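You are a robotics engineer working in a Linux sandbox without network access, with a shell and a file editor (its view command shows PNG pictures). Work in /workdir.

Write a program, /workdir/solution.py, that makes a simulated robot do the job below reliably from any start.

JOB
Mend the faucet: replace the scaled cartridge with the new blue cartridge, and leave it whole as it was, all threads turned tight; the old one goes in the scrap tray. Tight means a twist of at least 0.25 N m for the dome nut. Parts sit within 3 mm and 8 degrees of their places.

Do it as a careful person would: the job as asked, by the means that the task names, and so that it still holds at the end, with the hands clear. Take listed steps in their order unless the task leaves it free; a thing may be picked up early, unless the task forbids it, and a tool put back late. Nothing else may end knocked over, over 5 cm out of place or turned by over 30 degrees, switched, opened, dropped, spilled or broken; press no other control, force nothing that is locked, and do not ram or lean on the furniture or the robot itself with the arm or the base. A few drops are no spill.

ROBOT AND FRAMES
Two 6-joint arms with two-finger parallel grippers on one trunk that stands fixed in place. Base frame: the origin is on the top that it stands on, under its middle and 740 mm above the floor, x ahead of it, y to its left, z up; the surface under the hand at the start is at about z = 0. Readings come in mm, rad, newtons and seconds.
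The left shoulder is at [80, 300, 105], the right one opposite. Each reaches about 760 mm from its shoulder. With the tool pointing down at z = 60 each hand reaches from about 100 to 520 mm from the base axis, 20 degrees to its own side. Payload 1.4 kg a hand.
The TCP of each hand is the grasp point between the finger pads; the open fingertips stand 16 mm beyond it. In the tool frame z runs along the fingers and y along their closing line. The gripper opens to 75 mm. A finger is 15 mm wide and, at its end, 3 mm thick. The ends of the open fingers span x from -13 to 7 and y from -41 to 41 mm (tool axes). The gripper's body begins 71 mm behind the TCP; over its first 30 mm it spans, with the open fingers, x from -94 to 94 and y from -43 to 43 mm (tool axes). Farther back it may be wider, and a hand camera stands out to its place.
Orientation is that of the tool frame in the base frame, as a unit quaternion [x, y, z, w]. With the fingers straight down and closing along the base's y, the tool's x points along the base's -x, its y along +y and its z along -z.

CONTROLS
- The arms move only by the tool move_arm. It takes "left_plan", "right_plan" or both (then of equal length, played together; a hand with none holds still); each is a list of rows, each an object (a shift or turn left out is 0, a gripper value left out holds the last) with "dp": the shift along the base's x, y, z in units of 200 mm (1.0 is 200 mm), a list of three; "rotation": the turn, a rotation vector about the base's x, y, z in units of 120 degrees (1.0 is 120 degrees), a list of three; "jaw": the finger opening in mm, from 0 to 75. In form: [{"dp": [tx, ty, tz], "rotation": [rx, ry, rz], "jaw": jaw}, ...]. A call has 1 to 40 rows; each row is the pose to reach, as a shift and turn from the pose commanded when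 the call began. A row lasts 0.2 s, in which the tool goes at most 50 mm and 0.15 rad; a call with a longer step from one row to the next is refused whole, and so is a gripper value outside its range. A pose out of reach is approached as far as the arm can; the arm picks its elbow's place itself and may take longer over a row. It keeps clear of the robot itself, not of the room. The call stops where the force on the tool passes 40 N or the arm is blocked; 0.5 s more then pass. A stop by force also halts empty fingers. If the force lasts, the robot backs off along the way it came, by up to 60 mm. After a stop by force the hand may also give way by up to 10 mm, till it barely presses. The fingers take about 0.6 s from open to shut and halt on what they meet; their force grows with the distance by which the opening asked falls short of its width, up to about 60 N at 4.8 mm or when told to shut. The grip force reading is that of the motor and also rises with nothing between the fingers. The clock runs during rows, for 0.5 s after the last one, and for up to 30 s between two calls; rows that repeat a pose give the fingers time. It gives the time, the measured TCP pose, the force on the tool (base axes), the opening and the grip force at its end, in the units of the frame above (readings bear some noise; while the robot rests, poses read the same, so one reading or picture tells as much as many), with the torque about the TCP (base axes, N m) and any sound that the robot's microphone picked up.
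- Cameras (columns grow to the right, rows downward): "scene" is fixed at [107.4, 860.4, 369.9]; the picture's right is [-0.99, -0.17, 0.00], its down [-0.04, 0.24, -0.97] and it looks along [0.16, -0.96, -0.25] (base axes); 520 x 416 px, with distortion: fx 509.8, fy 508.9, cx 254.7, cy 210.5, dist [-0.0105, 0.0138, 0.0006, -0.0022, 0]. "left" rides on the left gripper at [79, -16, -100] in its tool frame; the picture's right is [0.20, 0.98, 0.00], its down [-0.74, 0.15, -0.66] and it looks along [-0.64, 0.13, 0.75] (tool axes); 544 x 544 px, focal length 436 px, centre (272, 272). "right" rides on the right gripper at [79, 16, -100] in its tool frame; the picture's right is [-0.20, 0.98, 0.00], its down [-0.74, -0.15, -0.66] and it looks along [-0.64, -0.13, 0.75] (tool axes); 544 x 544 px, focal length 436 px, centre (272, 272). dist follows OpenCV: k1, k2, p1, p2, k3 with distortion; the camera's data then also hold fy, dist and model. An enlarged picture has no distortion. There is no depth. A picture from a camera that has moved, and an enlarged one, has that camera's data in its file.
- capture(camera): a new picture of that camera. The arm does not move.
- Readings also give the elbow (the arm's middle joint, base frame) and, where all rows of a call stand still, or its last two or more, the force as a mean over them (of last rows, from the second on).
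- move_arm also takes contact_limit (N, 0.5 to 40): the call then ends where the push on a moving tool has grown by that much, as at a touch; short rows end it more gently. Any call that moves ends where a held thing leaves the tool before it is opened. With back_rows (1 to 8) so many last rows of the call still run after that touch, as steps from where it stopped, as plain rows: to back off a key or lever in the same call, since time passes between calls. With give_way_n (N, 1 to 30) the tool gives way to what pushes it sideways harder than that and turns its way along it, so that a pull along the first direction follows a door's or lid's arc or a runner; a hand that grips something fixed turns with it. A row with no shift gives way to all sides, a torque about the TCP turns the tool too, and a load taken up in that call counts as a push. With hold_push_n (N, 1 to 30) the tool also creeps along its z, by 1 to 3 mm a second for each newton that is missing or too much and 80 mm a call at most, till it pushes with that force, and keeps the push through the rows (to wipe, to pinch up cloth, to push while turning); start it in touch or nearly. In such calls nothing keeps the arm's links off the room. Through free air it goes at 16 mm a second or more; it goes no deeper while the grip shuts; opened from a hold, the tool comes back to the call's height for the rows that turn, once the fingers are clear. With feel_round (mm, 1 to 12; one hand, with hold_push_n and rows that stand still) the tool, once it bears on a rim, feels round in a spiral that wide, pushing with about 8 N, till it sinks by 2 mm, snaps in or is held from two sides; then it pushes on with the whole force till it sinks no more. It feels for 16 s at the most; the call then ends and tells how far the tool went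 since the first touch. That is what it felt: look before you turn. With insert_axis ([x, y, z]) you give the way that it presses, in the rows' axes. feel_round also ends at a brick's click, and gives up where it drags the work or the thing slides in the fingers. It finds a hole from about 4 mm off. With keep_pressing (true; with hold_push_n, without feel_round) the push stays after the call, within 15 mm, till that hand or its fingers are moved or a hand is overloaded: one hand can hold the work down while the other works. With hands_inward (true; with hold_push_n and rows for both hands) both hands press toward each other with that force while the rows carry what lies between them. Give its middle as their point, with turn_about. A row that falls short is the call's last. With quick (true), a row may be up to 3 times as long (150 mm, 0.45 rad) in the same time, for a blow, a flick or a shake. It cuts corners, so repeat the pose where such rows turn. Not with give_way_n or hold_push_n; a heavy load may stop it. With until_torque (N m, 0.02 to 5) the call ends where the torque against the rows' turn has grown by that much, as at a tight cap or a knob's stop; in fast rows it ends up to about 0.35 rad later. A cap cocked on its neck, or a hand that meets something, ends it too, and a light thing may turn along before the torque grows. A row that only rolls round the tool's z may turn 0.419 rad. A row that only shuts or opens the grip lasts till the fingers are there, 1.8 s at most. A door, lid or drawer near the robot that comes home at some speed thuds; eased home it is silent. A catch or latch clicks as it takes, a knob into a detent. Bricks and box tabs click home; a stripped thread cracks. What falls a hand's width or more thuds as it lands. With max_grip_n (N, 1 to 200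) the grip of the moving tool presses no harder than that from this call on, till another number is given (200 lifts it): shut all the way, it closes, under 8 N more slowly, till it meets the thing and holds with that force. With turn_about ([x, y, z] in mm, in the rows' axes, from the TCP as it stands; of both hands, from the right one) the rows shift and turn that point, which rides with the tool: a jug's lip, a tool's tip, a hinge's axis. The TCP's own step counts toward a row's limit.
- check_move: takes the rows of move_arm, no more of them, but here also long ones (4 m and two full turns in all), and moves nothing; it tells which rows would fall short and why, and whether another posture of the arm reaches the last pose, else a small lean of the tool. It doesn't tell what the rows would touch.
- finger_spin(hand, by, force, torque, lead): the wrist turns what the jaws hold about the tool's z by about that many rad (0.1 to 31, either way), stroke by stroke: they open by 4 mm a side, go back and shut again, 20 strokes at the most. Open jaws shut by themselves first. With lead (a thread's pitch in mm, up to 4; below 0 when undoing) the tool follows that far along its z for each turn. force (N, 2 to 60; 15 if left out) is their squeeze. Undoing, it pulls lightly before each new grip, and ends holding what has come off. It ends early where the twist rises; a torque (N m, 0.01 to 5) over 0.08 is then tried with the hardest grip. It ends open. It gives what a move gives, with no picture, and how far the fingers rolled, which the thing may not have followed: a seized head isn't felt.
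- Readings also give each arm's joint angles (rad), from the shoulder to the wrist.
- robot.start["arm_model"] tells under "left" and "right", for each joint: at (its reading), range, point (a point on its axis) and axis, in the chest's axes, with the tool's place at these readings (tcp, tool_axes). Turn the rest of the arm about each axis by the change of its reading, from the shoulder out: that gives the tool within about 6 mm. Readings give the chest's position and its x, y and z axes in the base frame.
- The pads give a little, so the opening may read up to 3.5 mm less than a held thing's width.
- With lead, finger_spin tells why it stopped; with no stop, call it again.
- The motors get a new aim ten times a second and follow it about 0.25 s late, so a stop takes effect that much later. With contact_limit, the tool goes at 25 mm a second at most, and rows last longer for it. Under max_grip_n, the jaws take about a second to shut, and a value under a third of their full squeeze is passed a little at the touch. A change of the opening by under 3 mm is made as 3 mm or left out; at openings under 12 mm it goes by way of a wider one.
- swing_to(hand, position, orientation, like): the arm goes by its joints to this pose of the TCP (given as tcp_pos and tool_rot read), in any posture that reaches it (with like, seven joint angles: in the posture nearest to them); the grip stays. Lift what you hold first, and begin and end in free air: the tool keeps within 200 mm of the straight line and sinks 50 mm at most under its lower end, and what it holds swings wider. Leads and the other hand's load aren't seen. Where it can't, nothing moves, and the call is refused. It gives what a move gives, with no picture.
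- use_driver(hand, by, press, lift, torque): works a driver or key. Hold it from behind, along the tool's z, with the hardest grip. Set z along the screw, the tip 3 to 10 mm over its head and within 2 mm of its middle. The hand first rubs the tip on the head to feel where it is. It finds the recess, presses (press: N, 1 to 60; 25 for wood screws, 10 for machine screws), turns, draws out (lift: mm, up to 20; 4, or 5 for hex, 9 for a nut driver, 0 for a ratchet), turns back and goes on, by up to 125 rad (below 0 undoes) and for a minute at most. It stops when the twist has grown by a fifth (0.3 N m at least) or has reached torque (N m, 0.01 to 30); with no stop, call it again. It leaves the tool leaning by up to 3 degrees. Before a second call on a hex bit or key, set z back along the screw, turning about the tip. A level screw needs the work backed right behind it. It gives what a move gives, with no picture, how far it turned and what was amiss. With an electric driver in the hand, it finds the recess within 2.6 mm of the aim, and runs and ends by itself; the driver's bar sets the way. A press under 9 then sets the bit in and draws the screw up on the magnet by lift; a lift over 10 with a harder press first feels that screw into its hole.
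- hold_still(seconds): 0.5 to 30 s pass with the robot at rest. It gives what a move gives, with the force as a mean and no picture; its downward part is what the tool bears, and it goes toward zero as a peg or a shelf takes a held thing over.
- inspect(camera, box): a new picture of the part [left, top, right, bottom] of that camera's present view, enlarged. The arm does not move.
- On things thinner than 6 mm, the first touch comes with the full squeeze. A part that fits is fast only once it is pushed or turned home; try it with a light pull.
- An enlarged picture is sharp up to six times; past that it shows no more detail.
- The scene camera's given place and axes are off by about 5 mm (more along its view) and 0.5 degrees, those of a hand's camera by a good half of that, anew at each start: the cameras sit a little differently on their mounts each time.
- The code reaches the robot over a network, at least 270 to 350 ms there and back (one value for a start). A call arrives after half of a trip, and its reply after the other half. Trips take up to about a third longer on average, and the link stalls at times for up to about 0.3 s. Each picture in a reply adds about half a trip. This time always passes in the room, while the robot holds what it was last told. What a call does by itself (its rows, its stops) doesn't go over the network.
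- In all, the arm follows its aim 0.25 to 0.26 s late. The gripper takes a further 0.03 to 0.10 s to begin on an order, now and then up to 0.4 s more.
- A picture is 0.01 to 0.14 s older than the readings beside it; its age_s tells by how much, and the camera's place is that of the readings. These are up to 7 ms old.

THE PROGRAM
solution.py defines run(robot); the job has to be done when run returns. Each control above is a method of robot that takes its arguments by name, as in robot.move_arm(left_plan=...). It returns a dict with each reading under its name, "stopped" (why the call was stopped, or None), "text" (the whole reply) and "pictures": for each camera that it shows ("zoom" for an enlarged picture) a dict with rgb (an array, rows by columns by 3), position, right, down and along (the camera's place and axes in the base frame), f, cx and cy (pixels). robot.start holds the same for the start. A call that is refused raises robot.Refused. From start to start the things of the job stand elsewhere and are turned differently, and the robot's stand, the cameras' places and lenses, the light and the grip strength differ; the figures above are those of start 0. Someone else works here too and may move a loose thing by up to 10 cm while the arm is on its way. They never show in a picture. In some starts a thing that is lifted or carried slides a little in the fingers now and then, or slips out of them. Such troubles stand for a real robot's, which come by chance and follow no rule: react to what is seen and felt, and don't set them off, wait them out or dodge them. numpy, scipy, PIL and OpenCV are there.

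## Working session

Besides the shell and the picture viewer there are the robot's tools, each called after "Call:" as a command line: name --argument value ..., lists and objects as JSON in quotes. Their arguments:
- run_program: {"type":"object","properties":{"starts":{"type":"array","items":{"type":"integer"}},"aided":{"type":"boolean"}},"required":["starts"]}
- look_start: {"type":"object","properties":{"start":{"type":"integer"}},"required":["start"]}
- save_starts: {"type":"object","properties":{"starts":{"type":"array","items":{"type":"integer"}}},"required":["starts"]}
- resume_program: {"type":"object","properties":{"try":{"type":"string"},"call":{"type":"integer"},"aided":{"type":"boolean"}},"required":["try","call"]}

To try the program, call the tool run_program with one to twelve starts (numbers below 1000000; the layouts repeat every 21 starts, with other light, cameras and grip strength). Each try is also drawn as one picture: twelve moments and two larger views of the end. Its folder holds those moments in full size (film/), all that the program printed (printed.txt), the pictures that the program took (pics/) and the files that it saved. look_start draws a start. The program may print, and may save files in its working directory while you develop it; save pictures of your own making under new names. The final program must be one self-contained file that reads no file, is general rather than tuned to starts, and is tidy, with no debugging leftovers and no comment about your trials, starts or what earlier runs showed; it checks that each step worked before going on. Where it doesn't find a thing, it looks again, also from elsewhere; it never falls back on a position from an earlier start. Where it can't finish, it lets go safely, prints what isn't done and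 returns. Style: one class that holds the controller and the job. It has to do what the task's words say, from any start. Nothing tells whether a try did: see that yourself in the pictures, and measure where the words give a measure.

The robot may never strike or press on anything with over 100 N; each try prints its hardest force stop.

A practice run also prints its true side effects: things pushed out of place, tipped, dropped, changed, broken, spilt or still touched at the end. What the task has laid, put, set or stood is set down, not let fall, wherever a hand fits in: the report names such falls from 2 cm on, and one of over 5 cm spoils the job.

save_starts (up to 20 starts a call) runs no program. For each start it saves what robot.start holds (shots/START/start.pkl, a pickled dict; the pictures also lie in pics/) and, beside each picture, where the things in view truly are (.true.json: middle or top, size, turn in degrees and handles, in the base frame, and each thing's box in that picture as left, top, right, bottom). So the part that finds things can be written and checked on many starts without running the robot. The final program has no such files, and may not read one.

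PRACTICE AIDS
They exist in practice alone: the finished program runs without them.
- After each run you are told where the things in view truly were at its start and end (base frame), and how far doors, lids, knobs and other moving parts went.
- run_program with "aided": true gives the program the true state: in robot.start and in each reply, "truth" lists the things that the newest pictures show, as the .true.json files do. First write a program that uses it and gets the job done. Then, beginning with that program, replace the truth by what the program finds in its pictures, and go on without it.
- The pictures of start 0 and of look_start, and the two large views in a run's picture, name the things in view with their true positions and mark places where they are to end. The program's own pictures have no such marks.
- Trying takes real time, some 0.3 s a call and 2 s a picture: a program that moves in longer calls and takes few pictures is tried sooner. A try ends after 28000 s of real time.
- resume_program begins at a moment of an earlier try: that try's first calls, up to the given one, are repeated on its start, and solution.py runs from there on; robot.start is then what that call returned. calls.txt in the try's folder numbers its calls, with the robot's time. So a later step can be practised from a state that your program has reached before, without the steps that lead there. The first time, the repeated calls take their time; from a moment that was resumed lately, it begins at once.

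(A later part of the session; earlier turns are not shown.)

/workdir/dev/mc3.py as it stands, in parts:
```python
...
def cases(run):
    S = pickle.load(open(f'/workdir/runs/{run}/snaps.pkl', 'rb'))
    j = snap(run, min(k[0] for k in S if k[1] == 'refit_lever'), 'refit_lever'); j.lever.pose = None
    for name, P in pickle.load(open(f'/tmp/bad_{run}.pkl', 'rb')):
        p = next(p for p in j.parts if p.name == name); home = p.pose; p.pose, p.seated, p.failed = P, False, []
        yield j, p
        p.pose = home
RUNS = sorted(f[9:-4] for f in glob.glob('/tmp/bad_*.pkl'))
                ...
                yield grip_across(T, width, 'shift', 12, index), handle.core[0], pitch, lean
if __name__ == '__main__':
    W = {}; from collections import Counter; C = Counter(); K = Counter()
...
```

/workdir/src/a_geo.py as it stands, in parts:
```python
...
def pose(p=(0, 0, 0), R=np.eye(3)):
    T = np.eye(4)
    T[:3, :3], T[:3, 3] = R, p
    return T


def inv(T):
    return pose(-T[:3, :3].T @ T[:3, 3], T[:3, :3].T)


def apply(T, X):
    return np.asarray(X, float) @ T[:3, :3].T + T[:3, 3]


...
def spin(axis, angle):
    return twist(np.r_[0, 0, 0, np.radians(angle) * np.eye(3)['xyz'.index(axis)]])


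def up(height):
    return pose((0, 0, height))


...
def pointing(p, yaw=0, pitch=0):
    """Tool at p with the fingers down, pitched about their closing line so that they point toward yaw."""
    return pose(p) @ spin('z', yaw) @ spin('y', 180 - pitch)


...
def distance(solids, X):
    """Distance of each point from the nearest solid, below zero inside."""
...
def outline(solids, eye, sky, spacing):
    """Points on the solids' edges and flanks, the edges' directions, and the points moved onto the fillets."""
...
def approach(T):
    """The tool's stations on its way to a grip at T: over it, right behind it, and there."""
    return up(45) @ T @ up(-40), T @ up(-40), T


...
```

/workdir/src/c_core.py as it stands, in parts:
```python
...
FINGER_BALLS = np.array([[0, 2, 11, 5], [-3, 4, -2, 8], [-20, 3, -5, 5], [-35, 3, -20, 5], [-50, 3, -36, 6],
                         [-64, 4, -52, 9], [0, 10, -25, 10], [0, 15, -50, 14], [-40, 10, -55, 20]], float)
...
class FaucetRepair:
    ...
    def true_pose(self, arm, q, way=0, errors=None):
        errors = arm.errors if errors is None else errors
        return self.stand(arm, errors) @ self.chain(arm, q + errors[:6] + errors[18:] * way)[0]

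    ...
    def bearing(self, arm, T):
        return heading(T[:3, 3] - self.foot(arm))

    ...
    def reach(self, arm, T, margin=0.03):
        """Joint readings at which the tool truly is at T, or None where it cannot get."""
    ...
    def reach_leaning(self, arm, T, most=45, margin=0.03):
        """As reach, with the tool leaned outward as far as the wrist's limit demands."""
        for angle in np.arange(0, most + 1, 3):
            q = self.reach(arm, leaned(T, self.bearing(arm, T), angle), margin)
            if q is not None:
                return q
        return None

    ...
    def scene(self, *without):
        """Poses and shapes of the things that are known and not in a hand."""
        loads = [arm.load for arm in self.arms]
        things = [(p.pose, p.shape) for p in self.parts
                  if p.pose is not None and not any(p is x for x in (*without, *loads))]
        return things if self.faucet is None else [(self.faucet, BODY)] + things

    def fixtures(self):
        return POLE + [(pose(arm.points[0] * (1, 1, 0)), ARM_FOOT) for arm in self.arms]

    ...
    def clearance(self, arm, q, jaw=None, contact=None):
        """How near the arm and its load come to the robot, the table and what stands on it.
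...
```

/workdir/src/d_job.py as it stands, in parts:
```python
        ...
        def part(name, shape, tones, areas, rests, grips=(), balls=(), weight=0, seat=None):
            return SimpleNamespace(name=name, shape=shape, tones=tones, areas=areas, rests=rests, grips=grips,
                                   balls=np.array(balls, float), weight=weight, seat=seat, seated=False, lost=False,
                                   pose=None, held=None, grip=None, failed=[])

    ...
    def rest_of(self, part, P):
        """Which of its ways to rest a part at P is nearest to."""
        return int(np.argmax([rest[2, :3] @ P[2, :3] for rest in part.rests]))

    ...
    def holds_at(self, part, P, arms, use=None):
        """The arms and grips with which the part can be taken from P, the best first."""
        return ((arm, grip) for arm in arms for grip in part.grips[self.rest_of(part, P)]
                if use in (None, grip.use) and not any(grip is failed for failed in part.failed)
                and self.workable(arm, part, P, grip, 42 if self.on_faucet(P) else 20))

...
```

View /tmp/p.png

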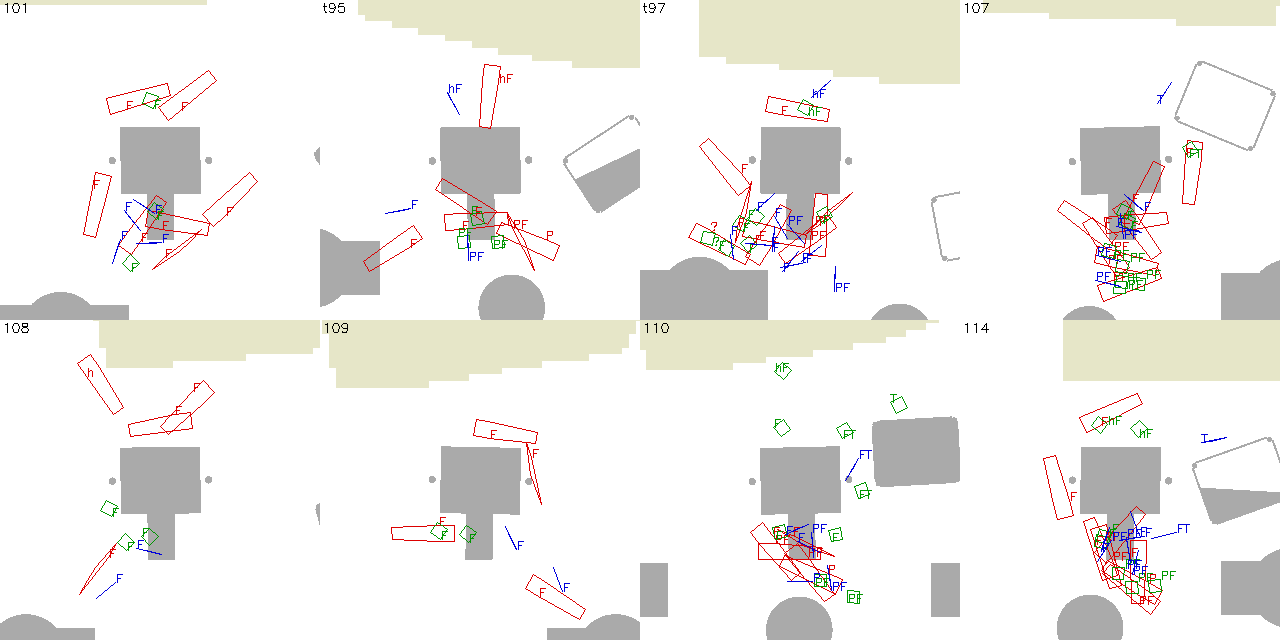

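```bash
cd /workdir/dev && cat > mc6.py <<'E'
from mc3 import *
from collections import Counter
def body_points(shape):
    return outline(shape, np.array([0, 0, 1e3]), np.array([0, 0, 1.]), 8)[0]
def pushes(j, part, margin=4):
    arms = (j.arm, j.helper); X = apply(part.pose, body_points(part.shape)); X[:, 2] += 3
    core = (part.pose @ inv(part.rests[j.rest_of(part, part.pose)]))[:3, 3] * (1, 1, 0)
    things = j.scene(part) + j.fixtures()
    room = lambda shift: min(distance(S, apply(inv(T), X + shift)).min() for T, S in things)
    least = min(room(0), 3) - 1
    for length, yaw in product((30, 55, 85), range(0, 360, 30)):
        way = spin('z', yaw)[:3, 0]
        if min(room(way * s) for s in range(10, length + 11, 10)) < least or not any(j.holds_at(part, pose(way * length) @ part.pose, arms)): continue
        line = core + (0, 0, 9) - np.outer(np.arange(120), way)
        back = np.flatnonzero(distance(part.shape, apply(inv(part.pose), line)) < 16).max()
        for arm, pitch, turn, roll in product(arms, (0, 25, 45), (0, 40, -40, 80, -80, 120, -120, 160), (0, 90, -90, 180)):
            if not pitch and roll: continue
            T = pointing(line[back], j.bearing(arm, part.pose) + turn, pitch) @ spin('z', roll) @ up(-12)
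            above, behind, _ = approach(T)
            def postures():
                yield j.reach(arm, T, .05), None
                for s in (1, .5): yield j.reach(arm, pose(way * (length + 10) * s) @ T, .05), part
                yield j.reach_leaning(arm, behind, 30), None
                yield j.reach_leaning(arm, above), None
            def clear(q, contact):
                if q is None or j.clearance(arm, q, 0, contact=part) < margin: return False
                B = FINGER_BALLS
                return contact is not None or (distance(part.shape, apply(inv(part.pose) @ j.true_pose(arm, q), np.vstack([B[:, :3], B[:, :3] * (1, -1, 1)]))) - np.r_[B[:, 3], B[:, 3]]).min() > 3
            if all(clear(*x) for x in postures()): yield length, pitch, roll
if __name__ == '__main__':
    C = Counter(); K = Counter(); t = time.time(); out = []
    for run in RUNS[int(sys.argv[1])::2]:
        for j, p in cases(run):
            g = next(pushes(j, p), None); x, y = (inv(j.faucet) @ p.pose @ inv(p.rests[j.rest_of(p, p.pose)]))[:2, 3]
            C[p.name[:3], 'under' if -125 < x < 0 and abs(y) < 25 else 'out', g is not None] += 1; K[g] += 1
    print(str(sorted(C.items())).replace(' ', '').replace("'", '')); print(str(K.most_common(12)).replace(' ', ''), time.time() - t)
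E
(python3 mc6.py 0 & python3 mc6.py 1; wait)
```

```text
[((dom,out,False),11),((dom,out,True),9),((dom,under,False),1),((dom,under,True),1),((lev,out,False),9),((lev,out,True),12),((lev,under,False),3),((lev,under,True),1),((new,out,False),11),((new,out,True),6),((new,under,False),5),((new,under,True),1)]
[(None,40),((30,25,-90),6),((30,0,0),6),((30,25,0),4),((30,25,180),3),((30,45,90),2),((30,25,90),2),((30,45,-90),2),((55,45,-90),1),((85,25,-90),1),((30,45,0),1),((55,25,-90),1)] 477.23787212371826
[((dom,out,False),12),((dom,out,True),2),((dom,under,False),6),((lev,out,False),11),((lev,out,True),10),((lev,under,False),4),((lev,under,True),1),((new,out,False),9),((new,out,True),6),((new,under,False),5)]
[(None,47),((30,0,0),7),((30,25,-90),4),((30,25,90),2),((55,25,-90),1),((85,25,90),1),((30,45,0),1),((30,45,-90),1),((55,25,0),1),((30,25,0),1)] 546.9776842594147
```

```bash
cd /workdir && cat fin.sh && wc -l src/*.py && grep -n "Handle(" src/*.py | head -30
```

```text
#!/bin/sh
cd /workdir && (cat src/[a-d]_*.py; printf '\n\ndef run(robot):\n    FaucetRepair(robot).work()\n') > solution.py && python3 -c "import ast;ast.parse(open('solution.py').read())"
   266 src/a_geo.py
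   267 src/b_vis.py
   477 src/c_core.py
   783 src/d_job.py
   131 src/z_dbg.py
  1924 total
src/d_job.py:20:                             [Handle((-4, 0, 13), (0, 44, 25.5)), Handle((-42, 0, 22.5), (0, 30, 7))],
src/d_job.py:24:                           [Handle((0, 0, 13), (48.5, 48.5, 25.5))], rim,
src/d_job.py:28:        handles = [Handle((0, 0, 25), (34.5, 34.5, 0)), Handle((0, 0, 59), (8.5, 8.5, 0))]
```

```bash
cd /workdir && sed -n 1,400p src/d_job.py
```

```text
    # ------------------------------------------------------------ finding the things

    def make_parts(self):
        def part(name, shape, tones, areas, rests, grips=(), balls=(), weight=0, seat=None):
            return SimpleNamespace(name=name, shape=shape, tones=tones, areas=areas, rests=rests, grips=grips,
                                   balls=np.array(balls, float), weight=weight, seat=seat, seated=False, lost=False,
                                   pose=None, held=None, grip=None, failed=[])

        def movable(name, shape, tones, areas, turns, handles, fitting, balls, weight, seat):
            rests = resting(shape, handles[0].core, turns)
            grips = [[grip for handle in handles for grip in spare_grips(shape, handle, rests, i)]
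                     for i in range(len(rests))]
            return part(name, shape, tones, areas, rests, [fitting + grips[0]] + grips[1:], balls, weight, seat)
        chrome = (-1.0, -0.25)
        hub = [pointing((-14, 0, 24), yaw, pitch) for yaw in (0, 180) for pitch in (20, 28, 5)]
        hub += [pointing((0, 0, 24), yaw, 5) @ spin('x', lean) for yaw in (0, 180) for lean in (12, -12)]
        blade = [(x, y, 12, 13) for x in (-12, 12) for y in (-12, 12)]
        blade += [(x, y, 22, 8) for x in (-35, -58, -82) for y in (-9, 9)]
        self.lever = movable('lever', LEVER, chrome, (500, 5500), [spin('x', a) for a in (180, 90, -90)],
                             [Handle((-4, 0, 13), (0, 44, 25.5)), Handle((-42, 0, 22.5), (0, 30, 7))],
                             [grip_across(T, 44) for T in hub], blade, 2.0, 125)
        rim = [NUT_HOLD._replace(pose=spin('z', yaw) @ NUT_GRIP) for yaw in TURNS]
        self.nut = movable('dome nut', NUT, chrome, (250, 2500), [spin('x', 180)],
                           [Handle((0, 0, 13), (48.5, 48.5, 25.5))], rim,
                           [(x, y, 13, 14) for x in (-9, 9) for y in (-9, 9)], 1.2, 95)
        stem = [grip_across(spin('z', yaw) @ pointing((-3, 0, 66.5), 0, pitch), 8.5)
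                for pitch in (18, 26, 34, 4) for yaw in (0, -90, 90, 180)]
        handles = [Handle((0, 0, 25), (34.5, 34.5, 0)), Handle((0, 0, 59), (8.5, 8.5, 0))]
        self.old, self.new = (movable(name, shape, tones, (500, 3000), [], handles, stem,
                                      [(0, 0, 17, 20), (0, 0, 30, 19), (0, 0, 55, 10)], 0.8, 78)
                              for name, shape, tones in (('old cartridge', cartridge_shape(SCALE, SCALE), (-1.7, -0.7)),
                                                         ('new cartridge', cartridge_shape(WHITE, BLUE), (0.35, 9))))
        self.tray = part('scrap tray', TRAY, (-9, -1.5), (2500, 25000), [pose()])
        self.lever.seated = self.nut.seated = self.old.seated = True
        self.nut.undone = 0
        self.parts = [self.lever, self.nut, self.old, self.new, self.tray]

    def rest_of(self, part, P):
        """Which of its ways to rest a part at P is nearest to."""
        return int(np.argmax([rest[2, :3] @ P[2, :3] for rest in part.rests]))

    def on_faucet(self, P):
        """Where on the faucet a part at P is: on its 'collar', on its 'spout', or nowhere (None)."""
        x, y, z = (inv(self.faucet) @ P)[:3, 3]
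        if z > 60 and np.hypot(x - np.clip(x, -85, 0), y) < 40:
            return 'spout' if x < -40 else 'collar'
        return None

    def surroundings(self, part, view):
        """The known things that a view may show beside this one; what else it shows becomes its backdrop."""
        others = self.fixtures() + self.scene(part) + self.in_hand(view)
        find_backdrop(view, others)
        return others

    def guesses(self, part, view, others):
        """Poses worth trying; only a part that was lost sight of may lie other than upright."""
        turns = [spin('z', yaw) for yaw in range(0, 180 if part is self.tray else 360, 15)]
        poses = [turn @ rest for rest in part.rests[:None if part.lost else 1]
                 for turn in turns[:1 if part is self.nut and abs(rest[2, 2]) > 0.5 else None]]
        guesses = list(guess_by_patch(view, part, poses, others))
        if part is self.lever:
            guesses += guess_by_dots(view, 0)
        if part.lost:
            if part is self.nut:
                guesses += [self.faucet @ pose((x, y, 73)) for x in range(-115, -50, 12) for y in (-12, 0, 12)]
                turns = [turn @ up(25) @ spin('y', lean) @ up(-25) for lean in (5, 20, 36) for turn in turns[::2]]
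            guesses += [self.faucet @ up(part.seat + rise) @ turn for rise in (3, 11, 19, 29) for turn in turns]
        return guesses

    def looks(self, part, T):
        """A part's shape and tones at T: on the faucet, the nut's hole shows the spout or the old cartridge."""
        if part is not self.nut:
            return part.shape
        hole = {'spout': SHINE, 'collar': SCALE if self.old.seated else TABLE, None: TABLE}[self.on_faucet(T)]
        return NUT[:-1] + [NUT[-1]._replace(top=hole)]

    def refine(self, part, view, T, others):
        """Fit a part that rests near the pose T, and judge the result."""
        perched = self.on_faucet(T) and (part is self.nut or part is self.lever)
        lean = {'spout': 0.01, 'collar': 0.15, None: 0.06}[self.on_faucet(T)]
        spread = [12, 12, 4, lean, lean, 0.3] if part.lost else [12, 12, 2, 0.01, 0.01, 0.3]
        rest, shape = part.rests[self.rest_of(part, T)], self.looks(part, T)
        found = fit(view, shape, T, spread, others, about=inv(rest))
        found.match = compare(view, shape, found.pose, others)
        foot = found.pose @ inv(rest)
        if part.lost and foot[2, 3] < 4 and tilt(foot) < 7:
            core, ray = (foot @ up(15))[:3, 3], (foot @ up(15) - view.camera)[:3, 3]
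            core += ray * (15 - core[2]) * ray[2] / (ray[2] ** 2 + 55 ** 2)
            found.pose = levelled(pose(core, foot[:3, :3])) @ rest
        found.sharp = found.count > 40 and found.share > (0.4 if perched else 0.55) and found.match.mismatch < 0.2
        found.sound = found.sharp and found.match.gain > 120
        return found

    def spot(self, part, view):
        """Find a thing in a view; tells whether it is there."""
        others = self.surroundings(part, view)
        guesses = [(compare(view, self.looks(part, T), T, others).gain, T) for T in self.guesses(part, view, others)]
        chosen = []
        for gain, T in sorted(guesses, key=lambda g: -g[0]):
            alike = sum(P[2, :3] @ T[2, :3] > 0.9 and np.linalg.norm((P - T)[:3, 3]) < 60 for P in chosen)
            if gain > 0 and alike < 3 and len(chosen) < 10:
                chosen.append(T)
        fits = [self.refine(part, view, T, others) for T in chosen + ([] if part.pose is None else [part.pose])]
        best = max((f for f in fits if f.sound), key=lambda f: f.match.gain * f.share, default=None)
        if best is not None and part is self.new and part.pose is not None and self.rest_of(part, best.pose) == 0:
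            T = turned_to_key(view, part.shape, best.pose)
            best = None if T is None else self.refine(part, view, T, others)
        if best is None or not best.sound or best.match.in_view < 0.5:
            return False
        if part.pose is not None and np.linalg.norm((best.pose - part.pose)[:3, 3]) > 15:
            part.failed = []
        part.pose = T = best.pose
        if part is self.nut and abs(T[2, 2]) > 0.5:
            toward = heading(T[:3, 2]) if abs(T[2, 2]) < 0.98 else self.bearing(self.arm, T)
            part.pose = T @ spin('z', heading(spin('z', toward)[:3, 0] @ T[:3, :3]))
        return True

    def ground(self, view, z=0):
        """Pixels of the map's cells at this level, and which of them no known thing hides."""
        X = apply(inv(view.camera), GRID + (0, 0, z))
        u = project(view, X)
        shown = lookup(view, view.tone, u)[1] & (X[..., 2] > 0) & (np.linalg.norm(X, axis=2) < 700)
        shown[shown] = depict(view, self.scene() + self.in_hand(view) + POLE, u[shown])[0] > X[shown][:, 2]
        return u, shown

    def chart(self, view):
        """Note where this view shows bare table, and where the leaflet, which leans back like a heap.

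        Away from the arms and the faucet, any large area that has not been seen bare counts as a block.
        """
        u, shown = self.ground(view)
        tone, light = lookup(view, view.tone, u)[0], lookup(view, view.rgb[..., 0], u)[0]
        bare = shown & (np.abs(tone) < 0.17)
        if bare.any():
            self.clear |= bare
            self.paper |= shown & (tone < -0.25) & (tone > -1) & (light > 1.6 * np.median(light[bare]))
        sheet = cv2.morphologyEx((self.paper & ~self.clear).astype(np.uint8), cv2.MORPH_CLOSE, np.ones((5, 5)))
        sheet = cv2.morphologyEx(sheet, cv2.MORPH_OPEN, np.ones((9, 9)))
        self.heap = np.minimum(1.4 * CELL * cv2.distanceTransform(sheet, cv2.DIST_L2, 5), 270)
        centres = [self.faucet[:3, 3]] + [self.foot(arm) for arm in self.arms]
        near = np.linalg.norm(GRID[:, :, None] - centres, axis=3).min(2) < 320
        unseen = ~(self.clear | near | (sheet > 0))
        block = cv2.morphologyEx(unseen.astype(np.uint8), cv2.MORPH_OPEN, np.ones((15, 15)))
        self.to_block = CELL * np.minimum(cv2.distanceTransform(1 - block, cv2.DIST_L2, 5) - 1, 100)
        return shown, bare

    def sweep(self, arm, centre, radius, cells=True):
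        """Views that cover these cells of the table round a centre, nearest first, each taken when it is asked for."""
        away = np.linalg.norm(GRID[..., :2] - centre[:2], axis=2)
        in_reach = np.linalg.norm(GRID - self.foot(arm), axis=2) < 620
        todo = cells & (away < radius) & (GRID[..., 0] > -60) & in_reach
        for T, solids in self.fixtures() + [(self.faucet, BODY)]:
            todo &= cells_from(solids, T) > 15
        for _ in range(10):
            todo &= self.heap == 0
            worth = cv2.erode(todo.astype(np.uint8), np.ones((3, 3))) > 0
            if not worth.any():
                break
            density = cv2.blur(worth.astype(np.float32), (19, 19))
            target = GRID[np.unravel_index(np.argmax(worth * (density - away / 400 + 2)), todo.shape)]
            todo &= np.linalg.norm(GRID - target, axis=2) > 50
            view = self.look_at(arm, target, 380)
            if view is not None:
                self.chart(view)
                shown = self.ground(view)[1] & self.ground(view, 60)[1]
                todo &= cv2.erode(shown.astype(np.uint8), np.ones((5, 5))) == 0
                yield view

    def search(self, part):
        """Views of where a thing was last seen, then of the table round about, with one arm and the other."""
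        last = part.pose[:3, 3] * (1, 1, 0) + (0, 0, 90 if self.on_faucet(part.pose) else 25)
        far = self.distance_to(self.arm, part.pose) > 520
        loaded = [arm for arm in self.arms if arm.load is not None]
        for radius, spans in ((200, (270, 330)), (420, ())):
            for arm in loaded or ((self.helper, self.arm) if far else (self.arm, self.helper)):
                self.enlist(arm)
                for choice, span in enumerate(spans):
                    yield from filter(None, [self.look_at(arm, last, span, choice)])
                    part.lost = part is not self.tray
                yield from self.sweep(arm, last, radius)

    def locate(self, part):
        """Find a loose thing; unless it is where it was, a second look from close by has to bear that out."""
        before = part.pose
        for view in self.search(part):
            if self.spot(part, view):
                close = None
                if part.lost or np.linalg.norm((part.pose - before)[:3, 3]) > 30:
                    list(self.sweep(view.arm, part.pose[:3, 3], 200, self.to_block < 0))
                    close = self.look_at(view.arm, apply(part.pose, corners(part.shape).mean(0)), 240, 1)
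                if close is None or self.spot(part, close):
                    return
        raise Failure(f'the {part.name} is not to be found')

    def survey(self):
        """Find the faucet, calibrate the nearer arm on it, and find the other things and the free table."""
        for arm in self.arms:
            self.wake(arm)
        spots = (270, 60), (310, 130), (190, 20), (250, 220), (390, 20)
        for choice, (x, y), arm in product(range(3), spots, self.arms):
            view = self.look_at(arm, (x, y * arm.side, 100), 300, choice)
            if view is not None and self.sight_afresh(view):
                break
        else:
            raise Failure('the faucet is not to be seen')
        self.arm, self.helper = self.arms[::-1] if self.faucet[1, 3] < -20 else self.arms
        self.enlist(self.arm)
        self.anchored = True
        self.helper.sights.clear()

        def all_found(view):
            return all([part.pose is not None or self.spot(part, view) for part in (self.new, self.tray)])
        for view in self.sweep(self.arm, self.faucet[:3, 3], 230):
            all_found(view)
        for radius in (400, 600):
            for arm in (self.arm, self.helper):
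                if self.new.pose is None or self.tray.pose is None:
                    self.enlist(arm)
                    any(map(all_found, self.sweep(arm, self.faucet[:3, 3], radius)))
        for part in (self.new, self.tray):
            if part.pose is None:
                raise Failure(f'the {part.name} is not to be found')
            arm = min((a for a in self.arms if a.sights), key=lambda a: self.distance_to(a, part.pose))
            list(self.sweep(arm, part.pose[:3, 3], 170, self.to_block < 0))

    # ------------------------------------------------------------ handling

    def workable(self, arm, part, P, grip, rise=20):
        """Whether the arm can get to the part at P with this grip, and raise it straight by so much."""
        above, behind, T = approach(P @ grip.pose)

        def postures():
            yield self.reach(arm, T, 0.06)
            yield self.reach(arm, up(rise) @ T, 0.04)
            yield self.reach_leaning(arm, behind, 30)
            yield self.reach_leaning(arm, above)
        return all(q is not None and self.clearance(arm, q, grip.opening, contact=part) > 6 for q in postures())

    def holds_at(self, part, P, arms, use=None):
        """The arms and grips with which the part can be taken from P, the best first."""
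        return ((arm, grip) for arm in arms for grip in part.grips[self.rest_of(part, P)]
                if use in (None, grip.use) and not any(grip is failed for failed in part.failed)
                and self.workable(arm, part, P, grip, 42 if self.on_faucet(P) else 20))

    def fitting_hold(self, part, P, arms, serves):
        """An arm and a grip that take the part from P and serve at its goal too, or None."""
        holds = self.holds_at(part, P, arms, None if part is self.old else 'fit')
        return next((hold for hold in holds if serves(*hold)), None)

    def room_for(self, arm, part, grip, rest, suits=lambda P: True, taker=None):
        """A pose to set the part down at, on bare table near the faucet and away from other things, or None."""
        taker, grip = taker or arm, squared(grip) if part is self.nut else grip
        room = CELL * cv2.distanceTransform((self.clear & (self.heap == 0)).astype(np.uint8), cv2.DIST_L2, 5)
        for T, solids in self.scene(part) + self.fixtures():
            room = np.minimum(room, cells_from(solids, up(-5) @ T))
        strain = sum((np.linalg.norm(GRID - self.foot(a), axis=2) - 280) ** 2 for a in (arm, taker))
        score = np.minimum(room, 150) - 0.2 * np.linalg.norm(GRID - self.faucet[:3, 3], axis=2) - strain / 700
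        balls = apply(part.rests[rest], part.balls[:, :3])
        middle = pose(-balls.mean(0) * (1, 1, 0))
        extent = 25 + np.linalg.norm(apply(middle, balls)[:, :2], axis=1).max()
        score[room < extent] = -np.inf
        for point in self.bad_places:
            score[np.linalg.norm(GRID - point, axis=2) < 45] = -np.inf
        for _ in range(25):
            cell = np.unravel_index(score.argmax(), score.shape)
            if score[cell] == -np.inf:
                break
            away = np.linalg.norm(GRID - GRID[cell], axis=2)
            score[away < 35] = -np.inf
            handy = pose(GRID[cell]) @ spin('z', self.bearing(taker, pose(GRID[cell])))
            places = [handy @ spin('z', yaw) @ middle @ part.rests[rest] for yaw in TURNS]
            P = next((P for P in places if self.workable(arm, part, P, grip, 25) and suits(P)), None)
            if P is not None and (arm.load is not None or self.is_bare(arm, GRID[cell], away < extent, part)):
                if self.workable(arm, part, P, grip, 25):
                    return P
        return None

    def is_bare(self, arm, point, cells, part):
        """Look whether these cells of the map are bare table, but for the part itself."""
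        self.enlist(arm)
        view = self.look_at(arm, point, 300)
        if view is None:
            return False
        cells = cells & (cells_from(part.shape, part.pose) > 25)
        shown, bare = (x[cells] for x in self.chart(view))
        return shown.sum() >= 0.7 * len(shown) and bare.sum() >= 0.95 * shown.sum()

    def place_for(self, arm, part, grips):
        for grip in grips:
            place = self.room_for(arm, part, grip, grip.rest)
            if place is not None:
                return place
        raise Failure(f'there is no room to set the {part.name} down')

    def gauge(self, view):
        """Measure how the part lies in the fingers, in whose plane it may have slid or turned; tells if it could."""
        part, tool, others = view.arm.load, view.camera @ inv(self.eye(view.arm)), self.scene()
        self.surroundings(part, view)
        if part is self.nut:
            return True
        spread = [2.5, 1, 2.5, 0.006, 0.025, 0.012]

        def attempt(held):
            return fit(view, part.shape, tool @ held, spread, others, (20, *REACHES), inv(held))
        found = attempt(part.held)
        if found.share < 0.7:
            slides = [pose((x, 0, z)) @ spin('y', angle) @ part.held
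                      for x in (-5, 0, 5) for z in (-3, 3, 9) for angle in range(-36, 37, 9)]
            slides.sort(key=lambda held: -compare(view, part.shape, tool @ held, others).gain)
            clear = [f for f in map(attempt, slides[:5]) if f.count > 45 and f.share > 0.62]
            found = max([found, *clear], key=lambda f: f.count * f.share * (1.3 if f is found else 1))
        if found.count < 30 or found.share < 0.35:
            return False
        part.held = inv(tool) @ found.pose
        return True

    def seize(self, arm, part, grip):
        """Shut the fingers, which centres the part between them, and note how it is held."""
        self.grip(arm, 0)
        if not self.holds(arm, grip):
            raise Setback(f'the fingers did not get hold of the {part.name}')
        slid = untwist(inv(self.tool(arm)) @ part.pose @ grip.pose) * (1, 0, 1, 0, 1, 0)
        part.grip = squared(grip) if part is self.nut else grip
        arm.load, part.held = part, twist(slid) @ inv(part.grip.pose)
        part.seated, part.lost, part.failed = False, False, []

    def carried(self, arm):
        return self.tool(arm) @ arm.load.held

    def carry(self, arm, P, **options):
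        """Move the held part along a straight line to the pose P."""
        return self.line(arm, P @ inv(arm.load.held), **options)

    def release(self, arm):
        part, arm.load = arm.load, None
        part.pose = self.faucet @ up(part.seat) if part.seated else self.tool(arm) @ part.held
        self.steer(arm, [self.joints(arm)], free=False)
        self.grip(arm, part.grip.opening)

    def withdraw(self, arm, height=70, **options):
        self.line(arm, up(height) @ self.tool(arm), step=15, **options)

    def still_there(self, part, arm):
        """Look again at a thing that the hand is close to; tells whether it is about where it was, or hidden."""
        view, before = self.look(arm), part.pose
        found = self.refine(part, view, before, self.surroundings(part, view))
        if found.sharp:
            part.pose = found.pose
        fair = found.count > 35 or found.match.in_view < 0.3 or found.match.mismatch < 0.1 and found.match.gain > 0
        return fair and np.linalg.norm((found.pose - before)[:3, 3]) < 18

    def pick_up(self, arm, part, grip):
        """Take a loose part, watching on the way down that it is still where it was."""
        self.enlist(arm)
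        part.failed.append(grip)
        self.move(arm, approach(part.pose @ grip.pose)[0], jaw=grip.opening)
        for stage in (1, 2):
            if not self.still_there(part, arm):
                raise Setback(f'the {part.name} is not where it was')
            self.line(arm, approach(part.pose @ grip.pose)[stage], step=8)
        self.settle(arm, part.pose @ grip.pose, 1.8)
        self.seize(arm, part, grip)
        self.gauge(self.look(arm))
        self.draw_from_under_spout(arm)
        self.withdraw(arm, 70)

    def draw_from_under_spout(self, arm):
        balls, local = arm.load.balls, inv(self.faucet)
        x, y, z = apply(local @ self.carried(arm), balls[:, :3]).T
        side = np.sign(apply(local @ self.tool(arm), (0, 0, -30))[1])
        under = (x + balls[:, 3] > -124) & (x < -26) & (z < 57)
        if (under & (np.abs(y) < 24 + balls[:, 3])).any():
            self.withdraw(arm, 8)
            shift = self.faucet[:3, 1] * side * (28 + balls[:, 3] - side * y)[under].max()
            self.line(arm, pose(shift) @ self.tool(arm))

    def can_turn(self, arm, part, P):
        """Whether the arm can take a lying part from P and set it down there a quarter turn nearer to upright."""
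        index = self.rest_of(part, P)
        places = [levelled(P @ inv(part.rests[index])) @ spin('z', yaw) @ part.rests[nearer_upright(index)]
                  for yaw in TURNS]
        return index > 0 and any(self.workable(arm, part, place, squared(grip) if part is self.nut else grip, 25)
                                 for _, grip in islice(self.holds_at(part, P, [arm], 'turn'), 5) for place in places)

    def relay(self, part, handy, taker):
        """Set a loose part down anew: a quarter turn nearer to upright, or else where the next step can be made."""
        def suits(P):
            return self.can_turn(taker, part, P) or handy(P)
        rest = self.rest_of(part, part.pose)
        turns = [(nearer_upright(rest), test) for test in (suits, lambda P: True) if rest]
        for (goal, test), arm in product(turns + [(rest, suits)], (self.arm, self.helper)):
            for _, grip in islice(self.holds_at(part, part.pose, [arm], None if goal == rest else 'turn'), 5):
                place = self.room_for(arm, part, grip, goal, test, taker)
                if place is not None and self.workable(arm, part, part.pose, grip):
                    self.pick_up(arm, part, grip)
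                    return self.set_down(arm, place)
        raise Failure(f'the {part.name} lies where no hand can take it')

    def fetch(self, part, serves, arms):
        """Pick a part up with a grip that serves at its goal, first turning or shifting it if need be."""
```

```bash
cd /workdir && sed -n 400,790p src/d_job.py
```

```text
        """Pick a part up with a grip that serves at its goal, first turning or shifting it if need be."""
        for _ in range(7):
            self.locate(part)
            hold = self.fitting_hold(part, part.pose, arms, serves)
            if hold is not None:
                self.pick_up(hold[0], part, hold[1])
                return hold[0]
            self.relay(part, lambda P: self.fitting_hold(part, P, arms, serves), arms[0])
        raise Failure(f'the {part.name} cannot be brought into a handy position')

    def set_down(self, arm, P):
        """Stand the held part at P: lower it till the table takes it, and let go."""
        part = arm.load
        self.move(arm, up(60) @ P @ inv(part.held))
        self.bad_places.append(P[:3, 3] * (1, 1, 0))
        self.gauge(self.look(arm))
        self.carry(arm, up(14) @ P, step=12)
        self.settle(arm, up(14) @ P @ inv(part.held), 5)
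        lag = self.carried(arm)[2, 3] - P[2, 3] - 14
        for depth in (-5, -10, -15, -20):
            stopped = self.carry(arm, up(depth) @ P, step=4, free=False, contact_limit=20)
            if stopped or self.carried(arm)[2, 3] - P[2, 3] - depth > np.clip(lag, -1, 2) + 3:
                break
        if self.carried(arm)[2, 3] > P[2, 3] + 15:
            raise Setback(f'the {part.name} does not get down to its place')
        self.bad_places.pop()
        self.release(arm)
        index = self.rest_of(part, P)
        part.pose, part.lost = levelled(part.pose @ inv(part.rests[index])) @ part.rests[index], index > 0
        for station in approach(self.tool(arm))[1::-1]:
            self.line(arm, station)

    def take_from_seat(self, arm, part, grip, height):
        """Pull the lever or the cartridge straight up and off the faucet."""
        self.enlist(arm)
        self.move(arm, part.pose @ grip.pose @ up(-55), jaw=grip.opening)
        self.sight(self.look(arm))
        self.line(arm, part.pose @ grip.pose, step=8)
        self.sight(self.look(arm))
        self.settle(arm, part.pose @ grip.pose, 1.5)
        self.seize(arm, part, grip)
        for pull in (0, 10, 20):
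            self.carry(arm, up(height) @ part.pose, step=4, free=False, push=-pull)
            if self.carried(arm)[2, 3] > part.seat + height - 12:
                return self.withdraw(arm, 22)
        part.seated = True
        self.release(arm)
        raise Setback(f'the {part.name} does not come off')

    def hover(self, arm, P):
        """Bring the held part to P over the faucet, and measure both afresh there."""
        self.carry(arm, P, step=6)
        self.come_down(arm, P @ inv(arm.load.held))
        view = self.look(arm)
        if not self.gauge(view) or np.linalg.norm(untwist(arm.load.held @ arm.load.grip.pose)[3:]) > 0.2:
            raise Setback(f'the {arm.load.name} has shifted in the fingers')
        self.sight(view)

    def enter(self, arm, seat, mouth, depth):
        """Lower the held part by some depth into a mouth that lies so high over its seat, trying round about.

        Returns the seat as the part has found it.
        """
        part, facing = arm.load, spin('z', heading(self.tool(arm)[:3, 0]))
        for count, (x, y) in enumerate(PECKS):
            if count % 7 == 0:
                self.hover(arm, up(mouth + 7) @ seat)
            over = pose(apply(facing, (x, y, mouth + 3.5))) @ seat
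            self.come_down(arm, over @ inv(part.held))
            self.settle(arm, over @ inv(part.held), 0.7, part.held[:3, 3])
            self.carry(arm, up(-3.5 - depth) @ over, step=2.5, free=False)
            if self.carried(arm)[2, 3] < seat[2, 3] + mouth - 0.55 * depth:
                return pose(np.r_[self.carried(arm)[:2, 3], seat[2, 3]], seat[:3, :3])
            self.carry(arm, over, step=4, free=False)
        raise Setback(f'the {part.name} does not go into its place')

    def comes_up(self, arm, T):
        """Try what the fingers hold at T with a light pull, and come back if it stays."""
        self.line(arm, up(9) @ T, step=3, free=False)
        if self.tool(arm)[2, 3] > T[2, 3] + 4.5:
            return True
        self.line(arm, T, step=3, free=False)
        return False

    def is_home(self, part):
        """Look whether a part that was just fitted sits as low as it should, and faces the right way."""
        arm = self.arm
        for choice in range(-1, 3):
            view = self.look(arm) if choice < 0 else self.look_at(arm, apply(self.faucet, (-10, 0, 115)), 220, choice)
            if view is None or not self.sight(view):
                continue
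            seat = self.faucet @ up(part.seat)
            found = max((fit(view, part.shape, up(rise) @ seat, [0.7, 0.7, 4, 0.01, 0.01, 0.15], self.scene(part),
                             REACHES[1:]) for rise in (0, 4, 8)), key=lambda f: f.count * f.share)
            T = turned_to_key(view, part.shape, found.pose) if part is self.new else found.pose
            if found.count > 30 and found.share > 0.4 and T is not None:
                return T[2, 3] < part.seat + 3 and (part is self.nut or abs(heading((inv(seat) @ T)[:3, 0])) < 10)
        return False

    def let_sit(self, part):
        """Let go of a part in its seat, and make sure that it is home."""
        part.seated = True
        self.release(self.arm)
        self.withdraw(self.arm, 55)
        if not self.is_home(part):
            part.seated, part.lost = False, True
            raise Setback(f'the {part.name} does not sit right')

    # ------------------------------------------------------------ the nut's thread

    def nut_pose(self, rise, roll):
        """The nut so high over its seat, turned so that the wrist that holds it has about this roll."""
        return (pose(self.faucet[:3, 3] + (0, 0, self.nut.seat + rise))
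                @ spin('z', self.bearing(self.arm, self.faucet) + roll))

    def roll(self):
        return wrap(heading((self.tool(self.arm) @ inv(NUT_GRIP))[:3, 0]) - self.bearing(self.arm, self.faucet))

    def stroke(self, rise, start, end, step=7, **options):
        """Turn the tool round the faucet's axis from one roll to another."""
        grip = NUT_GRIP if self.arm.load is None else inv(self.nut.held)
        rolls = np.linspace(start, end, int(abs(end - start) / step) + 2)[1:]
        return self.follow(self.arm, [self.nut_pose(rise, roll) @ grip for roll in rolls], free=False, **options)

    def reach_round_nut(self, rise):
        """Lower the open fingers round the nut, and sight the faucet from both ends of a stroke."""
        arm = self.arm
        self.enlist(arm)
        self.move(arm, self.nut_pose(rise + 68, 0) @ NUT_GRIP, jaw=NUT_HOLD.opening)
        self.line(arm, self.nut_pose(rise + 28, 0) @ NUT_GRIP)
        self.sight(self.look(arm))
        self.line(arm, self.nut_pose(rise + 3, 0) @ NUT_GRIP, step=6)
        for start, end in ((0, STROKE), (STROKE, -STROKE)):
            self.stroke(rise + 3, start, end, step=12)
            self.sight(self.look(arm))

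    def check_nut(self):
        away = np.linalg.norm((self.tool(self.arm) @ inv(NUT_GRIP) - self.faucet)[:2, 3])
        if away > 9 or not self.holds(self.arm, NUT_HOLD):
            raise Setback('the fingers have no proper hold of the dome nut')

    def grip_nut(self, rise, roll):
        self.settle(self.arm, self.nut_pose(rise, roll) @ NUT_GRIP, 3)
        self.grip(self.arm, 0)
        self.check_nut()

    def unscrew(self):
        """Undo the nut stroke by stroke till it follows a light pull, and lift it off."""
        arm, nut = self.arm, self.nut
        self.reach_round_nut(nut.undone)
        for _ in range(12):
            self.grip_nut(nut.undone, -STROKE)
            self.stroke(nut.undone + 1, -STROKE, STROKE, until_torque=2 if nut.undone < 3 else 0.6)
            nut.undone = min(nut.undone + 0.75, 4.5)
            self.check_nut()
            if nut.undone > 3.5 and self.comes_up(arm, self.tool(arm)):
                nut.pose = self.tool(arm) @ inv(NUT_GRIP)
                self.seize(arm, nut, NUT_HOLD)
                above = pose(self.faucet[:3, 3]) @ spin('z', heading(nut.pose[:3, 0]))
                self.carry(arm, up(nut.seat + 32) @ above, step=5)
                return self.carry(arm, up(nut.seat + 72) @ above)
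            self.grip(arm, NUT_HOLD.opening)
            self.stroke(nut.undone + 1.5, self.roll(), -STROKE, step=12)
        raise Failure('the dome nut does not come off')

    def hook_on(self, x):
        """Work the held nut over the collar: lower its near side past the edge, draw that in, and level it."""
        arm, seat = self.arm, self.nut_pose(0, STROKE) @ pose((x, 0, 0))
        bearing = self.bearing(arm, seat)
        outward, grip = spin('z', bearing)[:3, 0], inv(self.nut.held)

        def cocked(rise, shift, lean, roll):
            return leaned(pose(outward * shift) @ up(rise) @ seat @ spin('z', roll), bearing, lean) @ grip
        self.come_down(arm, cocked(18, -2.5, 9, -25))
        heights = []
        for start, end, shove in (((16, -3, 9, -25), (11, -3, 9, -25), -2), ((11, -2, 9, -25), (10, 1, 9, -12), 6),
                                  ((10, 1, 9, -12), (6, 1, 0, 0), 6)):
            self.follow(arm, [cocked(*stage) for stage in np.linspace(start, end, 6)], free=False, push=6,
                        shove=shove * outward)
            heights.append(self.carried(arm)[2, 3])
        self.follow(arm, [cocked(4, 0, 0, 0)] * 2, free=False, push=3)
        x, y, z = (self.carried(arm) - seat)[:3, 3]
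        return np.hypot(x, y) < 10 and (z < 7 or z < min(12, heights[0] - self.nut.seat - 3))

    def start_thread(self):
        """Set the held nut on its thread and give it half a turn under a light push."""
        arm, nut = self.arm, self.nut
        self.move(arm, self.nut_pose(72, STROKE) @ inv(nut.held))
        self.hover(arm, self.nut_pose(60, STROKE))
        self.carry(arm, self.nut_pose(32, STROKE), step=6)
        self.hover(arm, self.nut_pose(20, STROKE))
        if not any(self.hook_on(x) for x in (0, 2.5, -2.5)):
            raise Setback('the dome nut does not go over the collar')
        self.stroke(4, STROKE, -STROKE, step=5, push=4, until_torque=0.5)
        nut.seated, nut.undone = True, 3.75
        self.release(arm)

    def pull_tight(self):
        """Roll the wrist on a little at a time till the twist is enough; tells whether it got so far."""
        arm = self.arm
        for _ in range(12):
            self.send(arm, [arm.aim - np.radians(2.5) * arm.axes[5, 2] * np.eye(6)[5]])
            if abs(self.read(arm, 'ft_torque')[2]) > TIGHT:
                self.steer(arm, [self.joints(arm)], free=False)
                return True
        return False

    def tighten(self):
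        """Run the nut down and pull it tight; one that jams early is cocked, and is not forced."""
        arm, nut = self.arm, self.nut
        for _ in range(11):
            self.stroke(nut.undone + 2, self.roll(), STROKE, step=12)
            self.grip_nut(nut.undone + 0.5, STROKE)
            nut.undone = max(nut.undone - 0.75, 0)
            stopped = self.stroke(nut.undone, STROKE, -STROKE, step=5, push=3, until_torque=0.45)
            if stopped and (nut.undone > 1.6 or self.pull_tight()):
                return nut.undone < 1.6
            self.check_nut()
            self.grip(arm, NUT_HOLD.opening)
        return False

    # ------------------------------------------------------------ the steps of the job

    def clear_faucet(self, part):
        """Take a part that has dropped back onto the faucet off it again."""
        if self.on_faucet(part.pose):
            self.locate(part)
        if self.on_faucet(part.pose):
            self.relay(part, lambda P: True, self.arm)

    def remove_lever(self):
        arm, lever = self.arm, self.lever
        if lever.seated:
            place = self.place_for(arm, lever, lever.grips[0][:1])
            self.take_from_seat(arm, lever, lever.grips[0][0], 34)
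            self.set_down(arm, place)
        self.clear_faucet(lever)

    def remove_nut(self):
        if self.nut.seated:
            place = self.place_for(self.arm, self.nut, [NUT_HOLD])
            self.unscrew()
            self.set_down(self.arm, place)
        self.clear_faucet(self.nut)

    def tray_place(self, arm, grip, leans=(0, 12)):
        """A pose for the old cartridge in the tray, or None; a standing one's foot swings outward to reach farther."""
        rest = self.old.rests[grip.rest]
        middle = pose(self.tray.pose[:3, 3] * (1, 1, 0) + (0, 0, 4)) @ spin('z', self.bearing(arm, self.tray.pose))
        places = (middle @ pose((-lean / 2, 0, 0.3 * lean)) @ spin('y', -lean) @ spin('z', yaw) @ rest
                  for lean in (leans[:1] if grip.rest else leans) for yaw in TURNS)
        return next((P for P in places if self.workable(arm, self.old, P, grip, 35)), None)

    def in_tray(self):
        x, y, z = apply(inv(self.tray.pose) @ self.old.pose, (0, 0, 25))
        return abs(x) < 55 and abs(y) < 40 and z < 40

    def scrap_old(self):
        old, arms = self.old, (self.arm, self.helper)

        def serves(arm, grip):
            return self.tray_place(arm, grip) is not None
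        self.locate(self.tray)
        if old.seated:
            arm, grip = self.fitting_hold(old, old.pose, arms, serves) or (self.arm, old.grips[0][0])
            self.take_from_seat(arm, old, grip, 40)
        else:
            self.locate(old)
            if self.in_tray():
                return
            arm = self.fetch(old, serves, sorted(arms, key=lambda a: self.distance_to(a, self.tray.pose)))
        for _ in range(4):
            grip, seen = old.grip._replace(pose=inv(old.held)), self.tray.pose
            place = self.tray_place(arm, grip, (0, 12, 22))
            if place is None:
                break
            self.move(arm, up(55) @ place @ grip.pose @ up(-35))
            if self.still_there(self.tray, arm):
                self.set_down(arm, pose((self.tray.pose - seen)[:3, 3] * (1, 1, 0)) @ place)
                old.lost = True
                self.locate(old)
                if self.in_tray():
                    return
                break
            self.locate(self.tray)
        raise Setback('the old cartridge did not get into the scrap tray')

    def insert_new(self):
        arm, new = self.arm, self.new
        seat = self.faucet @ up(new.seat)
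        self.fetch(new, lambda _, grip: self.workable(arm, new, seat, grip, 42), [arm])
        self.move(arm, up(60) @ seat @ inv(new.held))
        self.hover(arm, up(58) @ seat)
        seat = self.enter(arm, seat, 29, 10)
        for yaw in (0, 4, -4, 8, -8, 0):
            self.carry(arm, seat @ spin('z', yaw), step=3, free=False, push=6)
            if self.carried(arm)[2, 3] < new.seat + 1.5:
                break
        self.carry(arm, seat, free=False, push=14)
        self.let_sit(new)

    def refit_nut(self):
        arm, nut = self.arm, self.nut
        if nut.seated:
            self.reach_round_nut(nut.undone)
        else:
            self.fetch(nut, lambda _, grip: True, [arm])
            self.start_thread()
        tight = self.tighten()
        self.grip(arm, NUT_HOLD.opening)
        self.withdraw(arm, 30)
        self.withdraw(arm, 45)
        if not (tight and self.is_home(nut)):
            self.remove_nut()
            raise Setback('the dome nut did not run down its thread')

    def refit_lever(self):
        arm, lever = self.arm, self.lever
        seat = self.faucet @ up(lever.seat)
        self.fetch(lever, lambda _, grip: self.workable(arm, lever, seat, grip, 32), [arm])
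        self.move(arm, up(50) @ seat @ inv(lever.held))
        self.hover(arm, up(48) @ seat)
        seat = self.enter(arm, seat, 19, 10)
        for push in (8, 18, 25, 32, 40):
            self.carry(arm, seat, step=3, free=False, push=push)
            if 'snap' in self.heard:
                return self.let_sit(lever)
        raise Setback('the lever does not click on')

    def free_hands(self):
        """Set down what is held, and raise the open hands."""
        for arm in self.arms:
            part = arm.load
            if part is not None:
                if self.on_faucet(self.carried(arm)):
                    self.line(arm, up(150 - min(self.carried(arm)[2, 3], 130)) @ self.tool(arm), step=5)
                grips = part.grip._replace(pose=inv(part.held)), part.grip
                self.set_down(arm, self.place_for(arm, part, grips))
            elif self.tool(arm)[2, 3] < 200:
                self.grip(arm, 70)
                with suppress(Setback):
                    self.withdraw(arm, 70)

    def recover(self):
        """After a slip or a miss: free the hands, and look for what has dropped."""
        self.free_hands()
        for part in self.parts:
            if part.lost and not (part is self.old and self.in_tray()):
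                self.locate(part)

    def persist(self, step):
        """Do a step; after a slip or a miss, put things in order and try it again."""
        trouble = None
        for _ in range(14):
            try:
                if trouble is not None:
                    self.recover()
                return step()
            except Setback as error:
                print(f'Setback: {error}.')
                trouble = error
        raise Failure(trouble)

    def stand_back(self):
        self.free_hands()
        for arm in self.arms:
            self.park(arm)

    def work(self):
        steps = [(self.survey, 'find the things'), (self.remove_lever, 'pull the lever off'),
                 (self.remove_nut, 'unscrew the dome nut'), (self.scrap_old, 'put the old cartridge in the scrap tray'),
                 (self.insert_new, 'put the new cartridge in'), (self.refit_nut, 'screw the dome nut on tight'),
                 (self.refit_lever, 'press the lever on'), (self.scrap_old, 'check the scrap tray')]
        try:
            while steps:
                self.persist(steps[0][0])
                del steps[0]
            print('The faucet is mended.')
        except Exception as reason:
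            print(f'Stopped, because {reason}. Not done: ' + '; '.join(words for _, words in steps) + '.')
        for _ in range(3):
            with suppress(Failure):
                return self.stand_back()
        print('The hands could not be cleared away.')
```

```bash
cd /workdir && ./fin.sh && wc solution.py && awk 'length>120' solution.py | wc -l && grep -n -i "truth\|open(\|pickle\|debug" solution.py; diff dev/final_v1.py solution.py; cp solution.py dev/final_v2.py; sed -n 1,40p solution.py
```

```text
 1797 11667 91903 solution.py
0
1768a1769
>                 print(f'Setback: {error}.')
"""Replace the cartridge of a single-lever faucet, using the hand cameras and the give of the joints.

Lengths are in mm, angles in degrees unless they are joint angles, and poses are 4 x 4 matrices.
"""
import re
from collections import namedtuple
from contextlib import suppress
from itertools import islice, product
from types import SimpleNamespace

import cv2
import numpy as np
from scipy.ndimage import map_coordinates
from scipy.optimize import least_squares
from scipy.spatial.distance import cdist
from scipy.spatial.transform import Rotation

# ---------------------------------------------------------------- poses


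def pose(p=(0, 0, 0), R=np.eye(3)):
    T = np.eye(4)
    T[:3, :3], T[:3, 3] = R, p
    return T


def inv(T):
    return pose(-T[:3, :3].T @ T[:3, 3], T[:3, :3].T)


def apply(T, X):
    return np.asarray(X, float) @ T[:3, :3].T + T[:3, 3]


def twist(x):
    return pose(x[:3], cv2.Rodrigues(np.array(x[3:], float))[0])


def untwist(T):
    return np.r_[T[:3, 3], cv2.Rodrigues(np.ascontiguousarray(T[:3, :3]))[0].ravel()]
```

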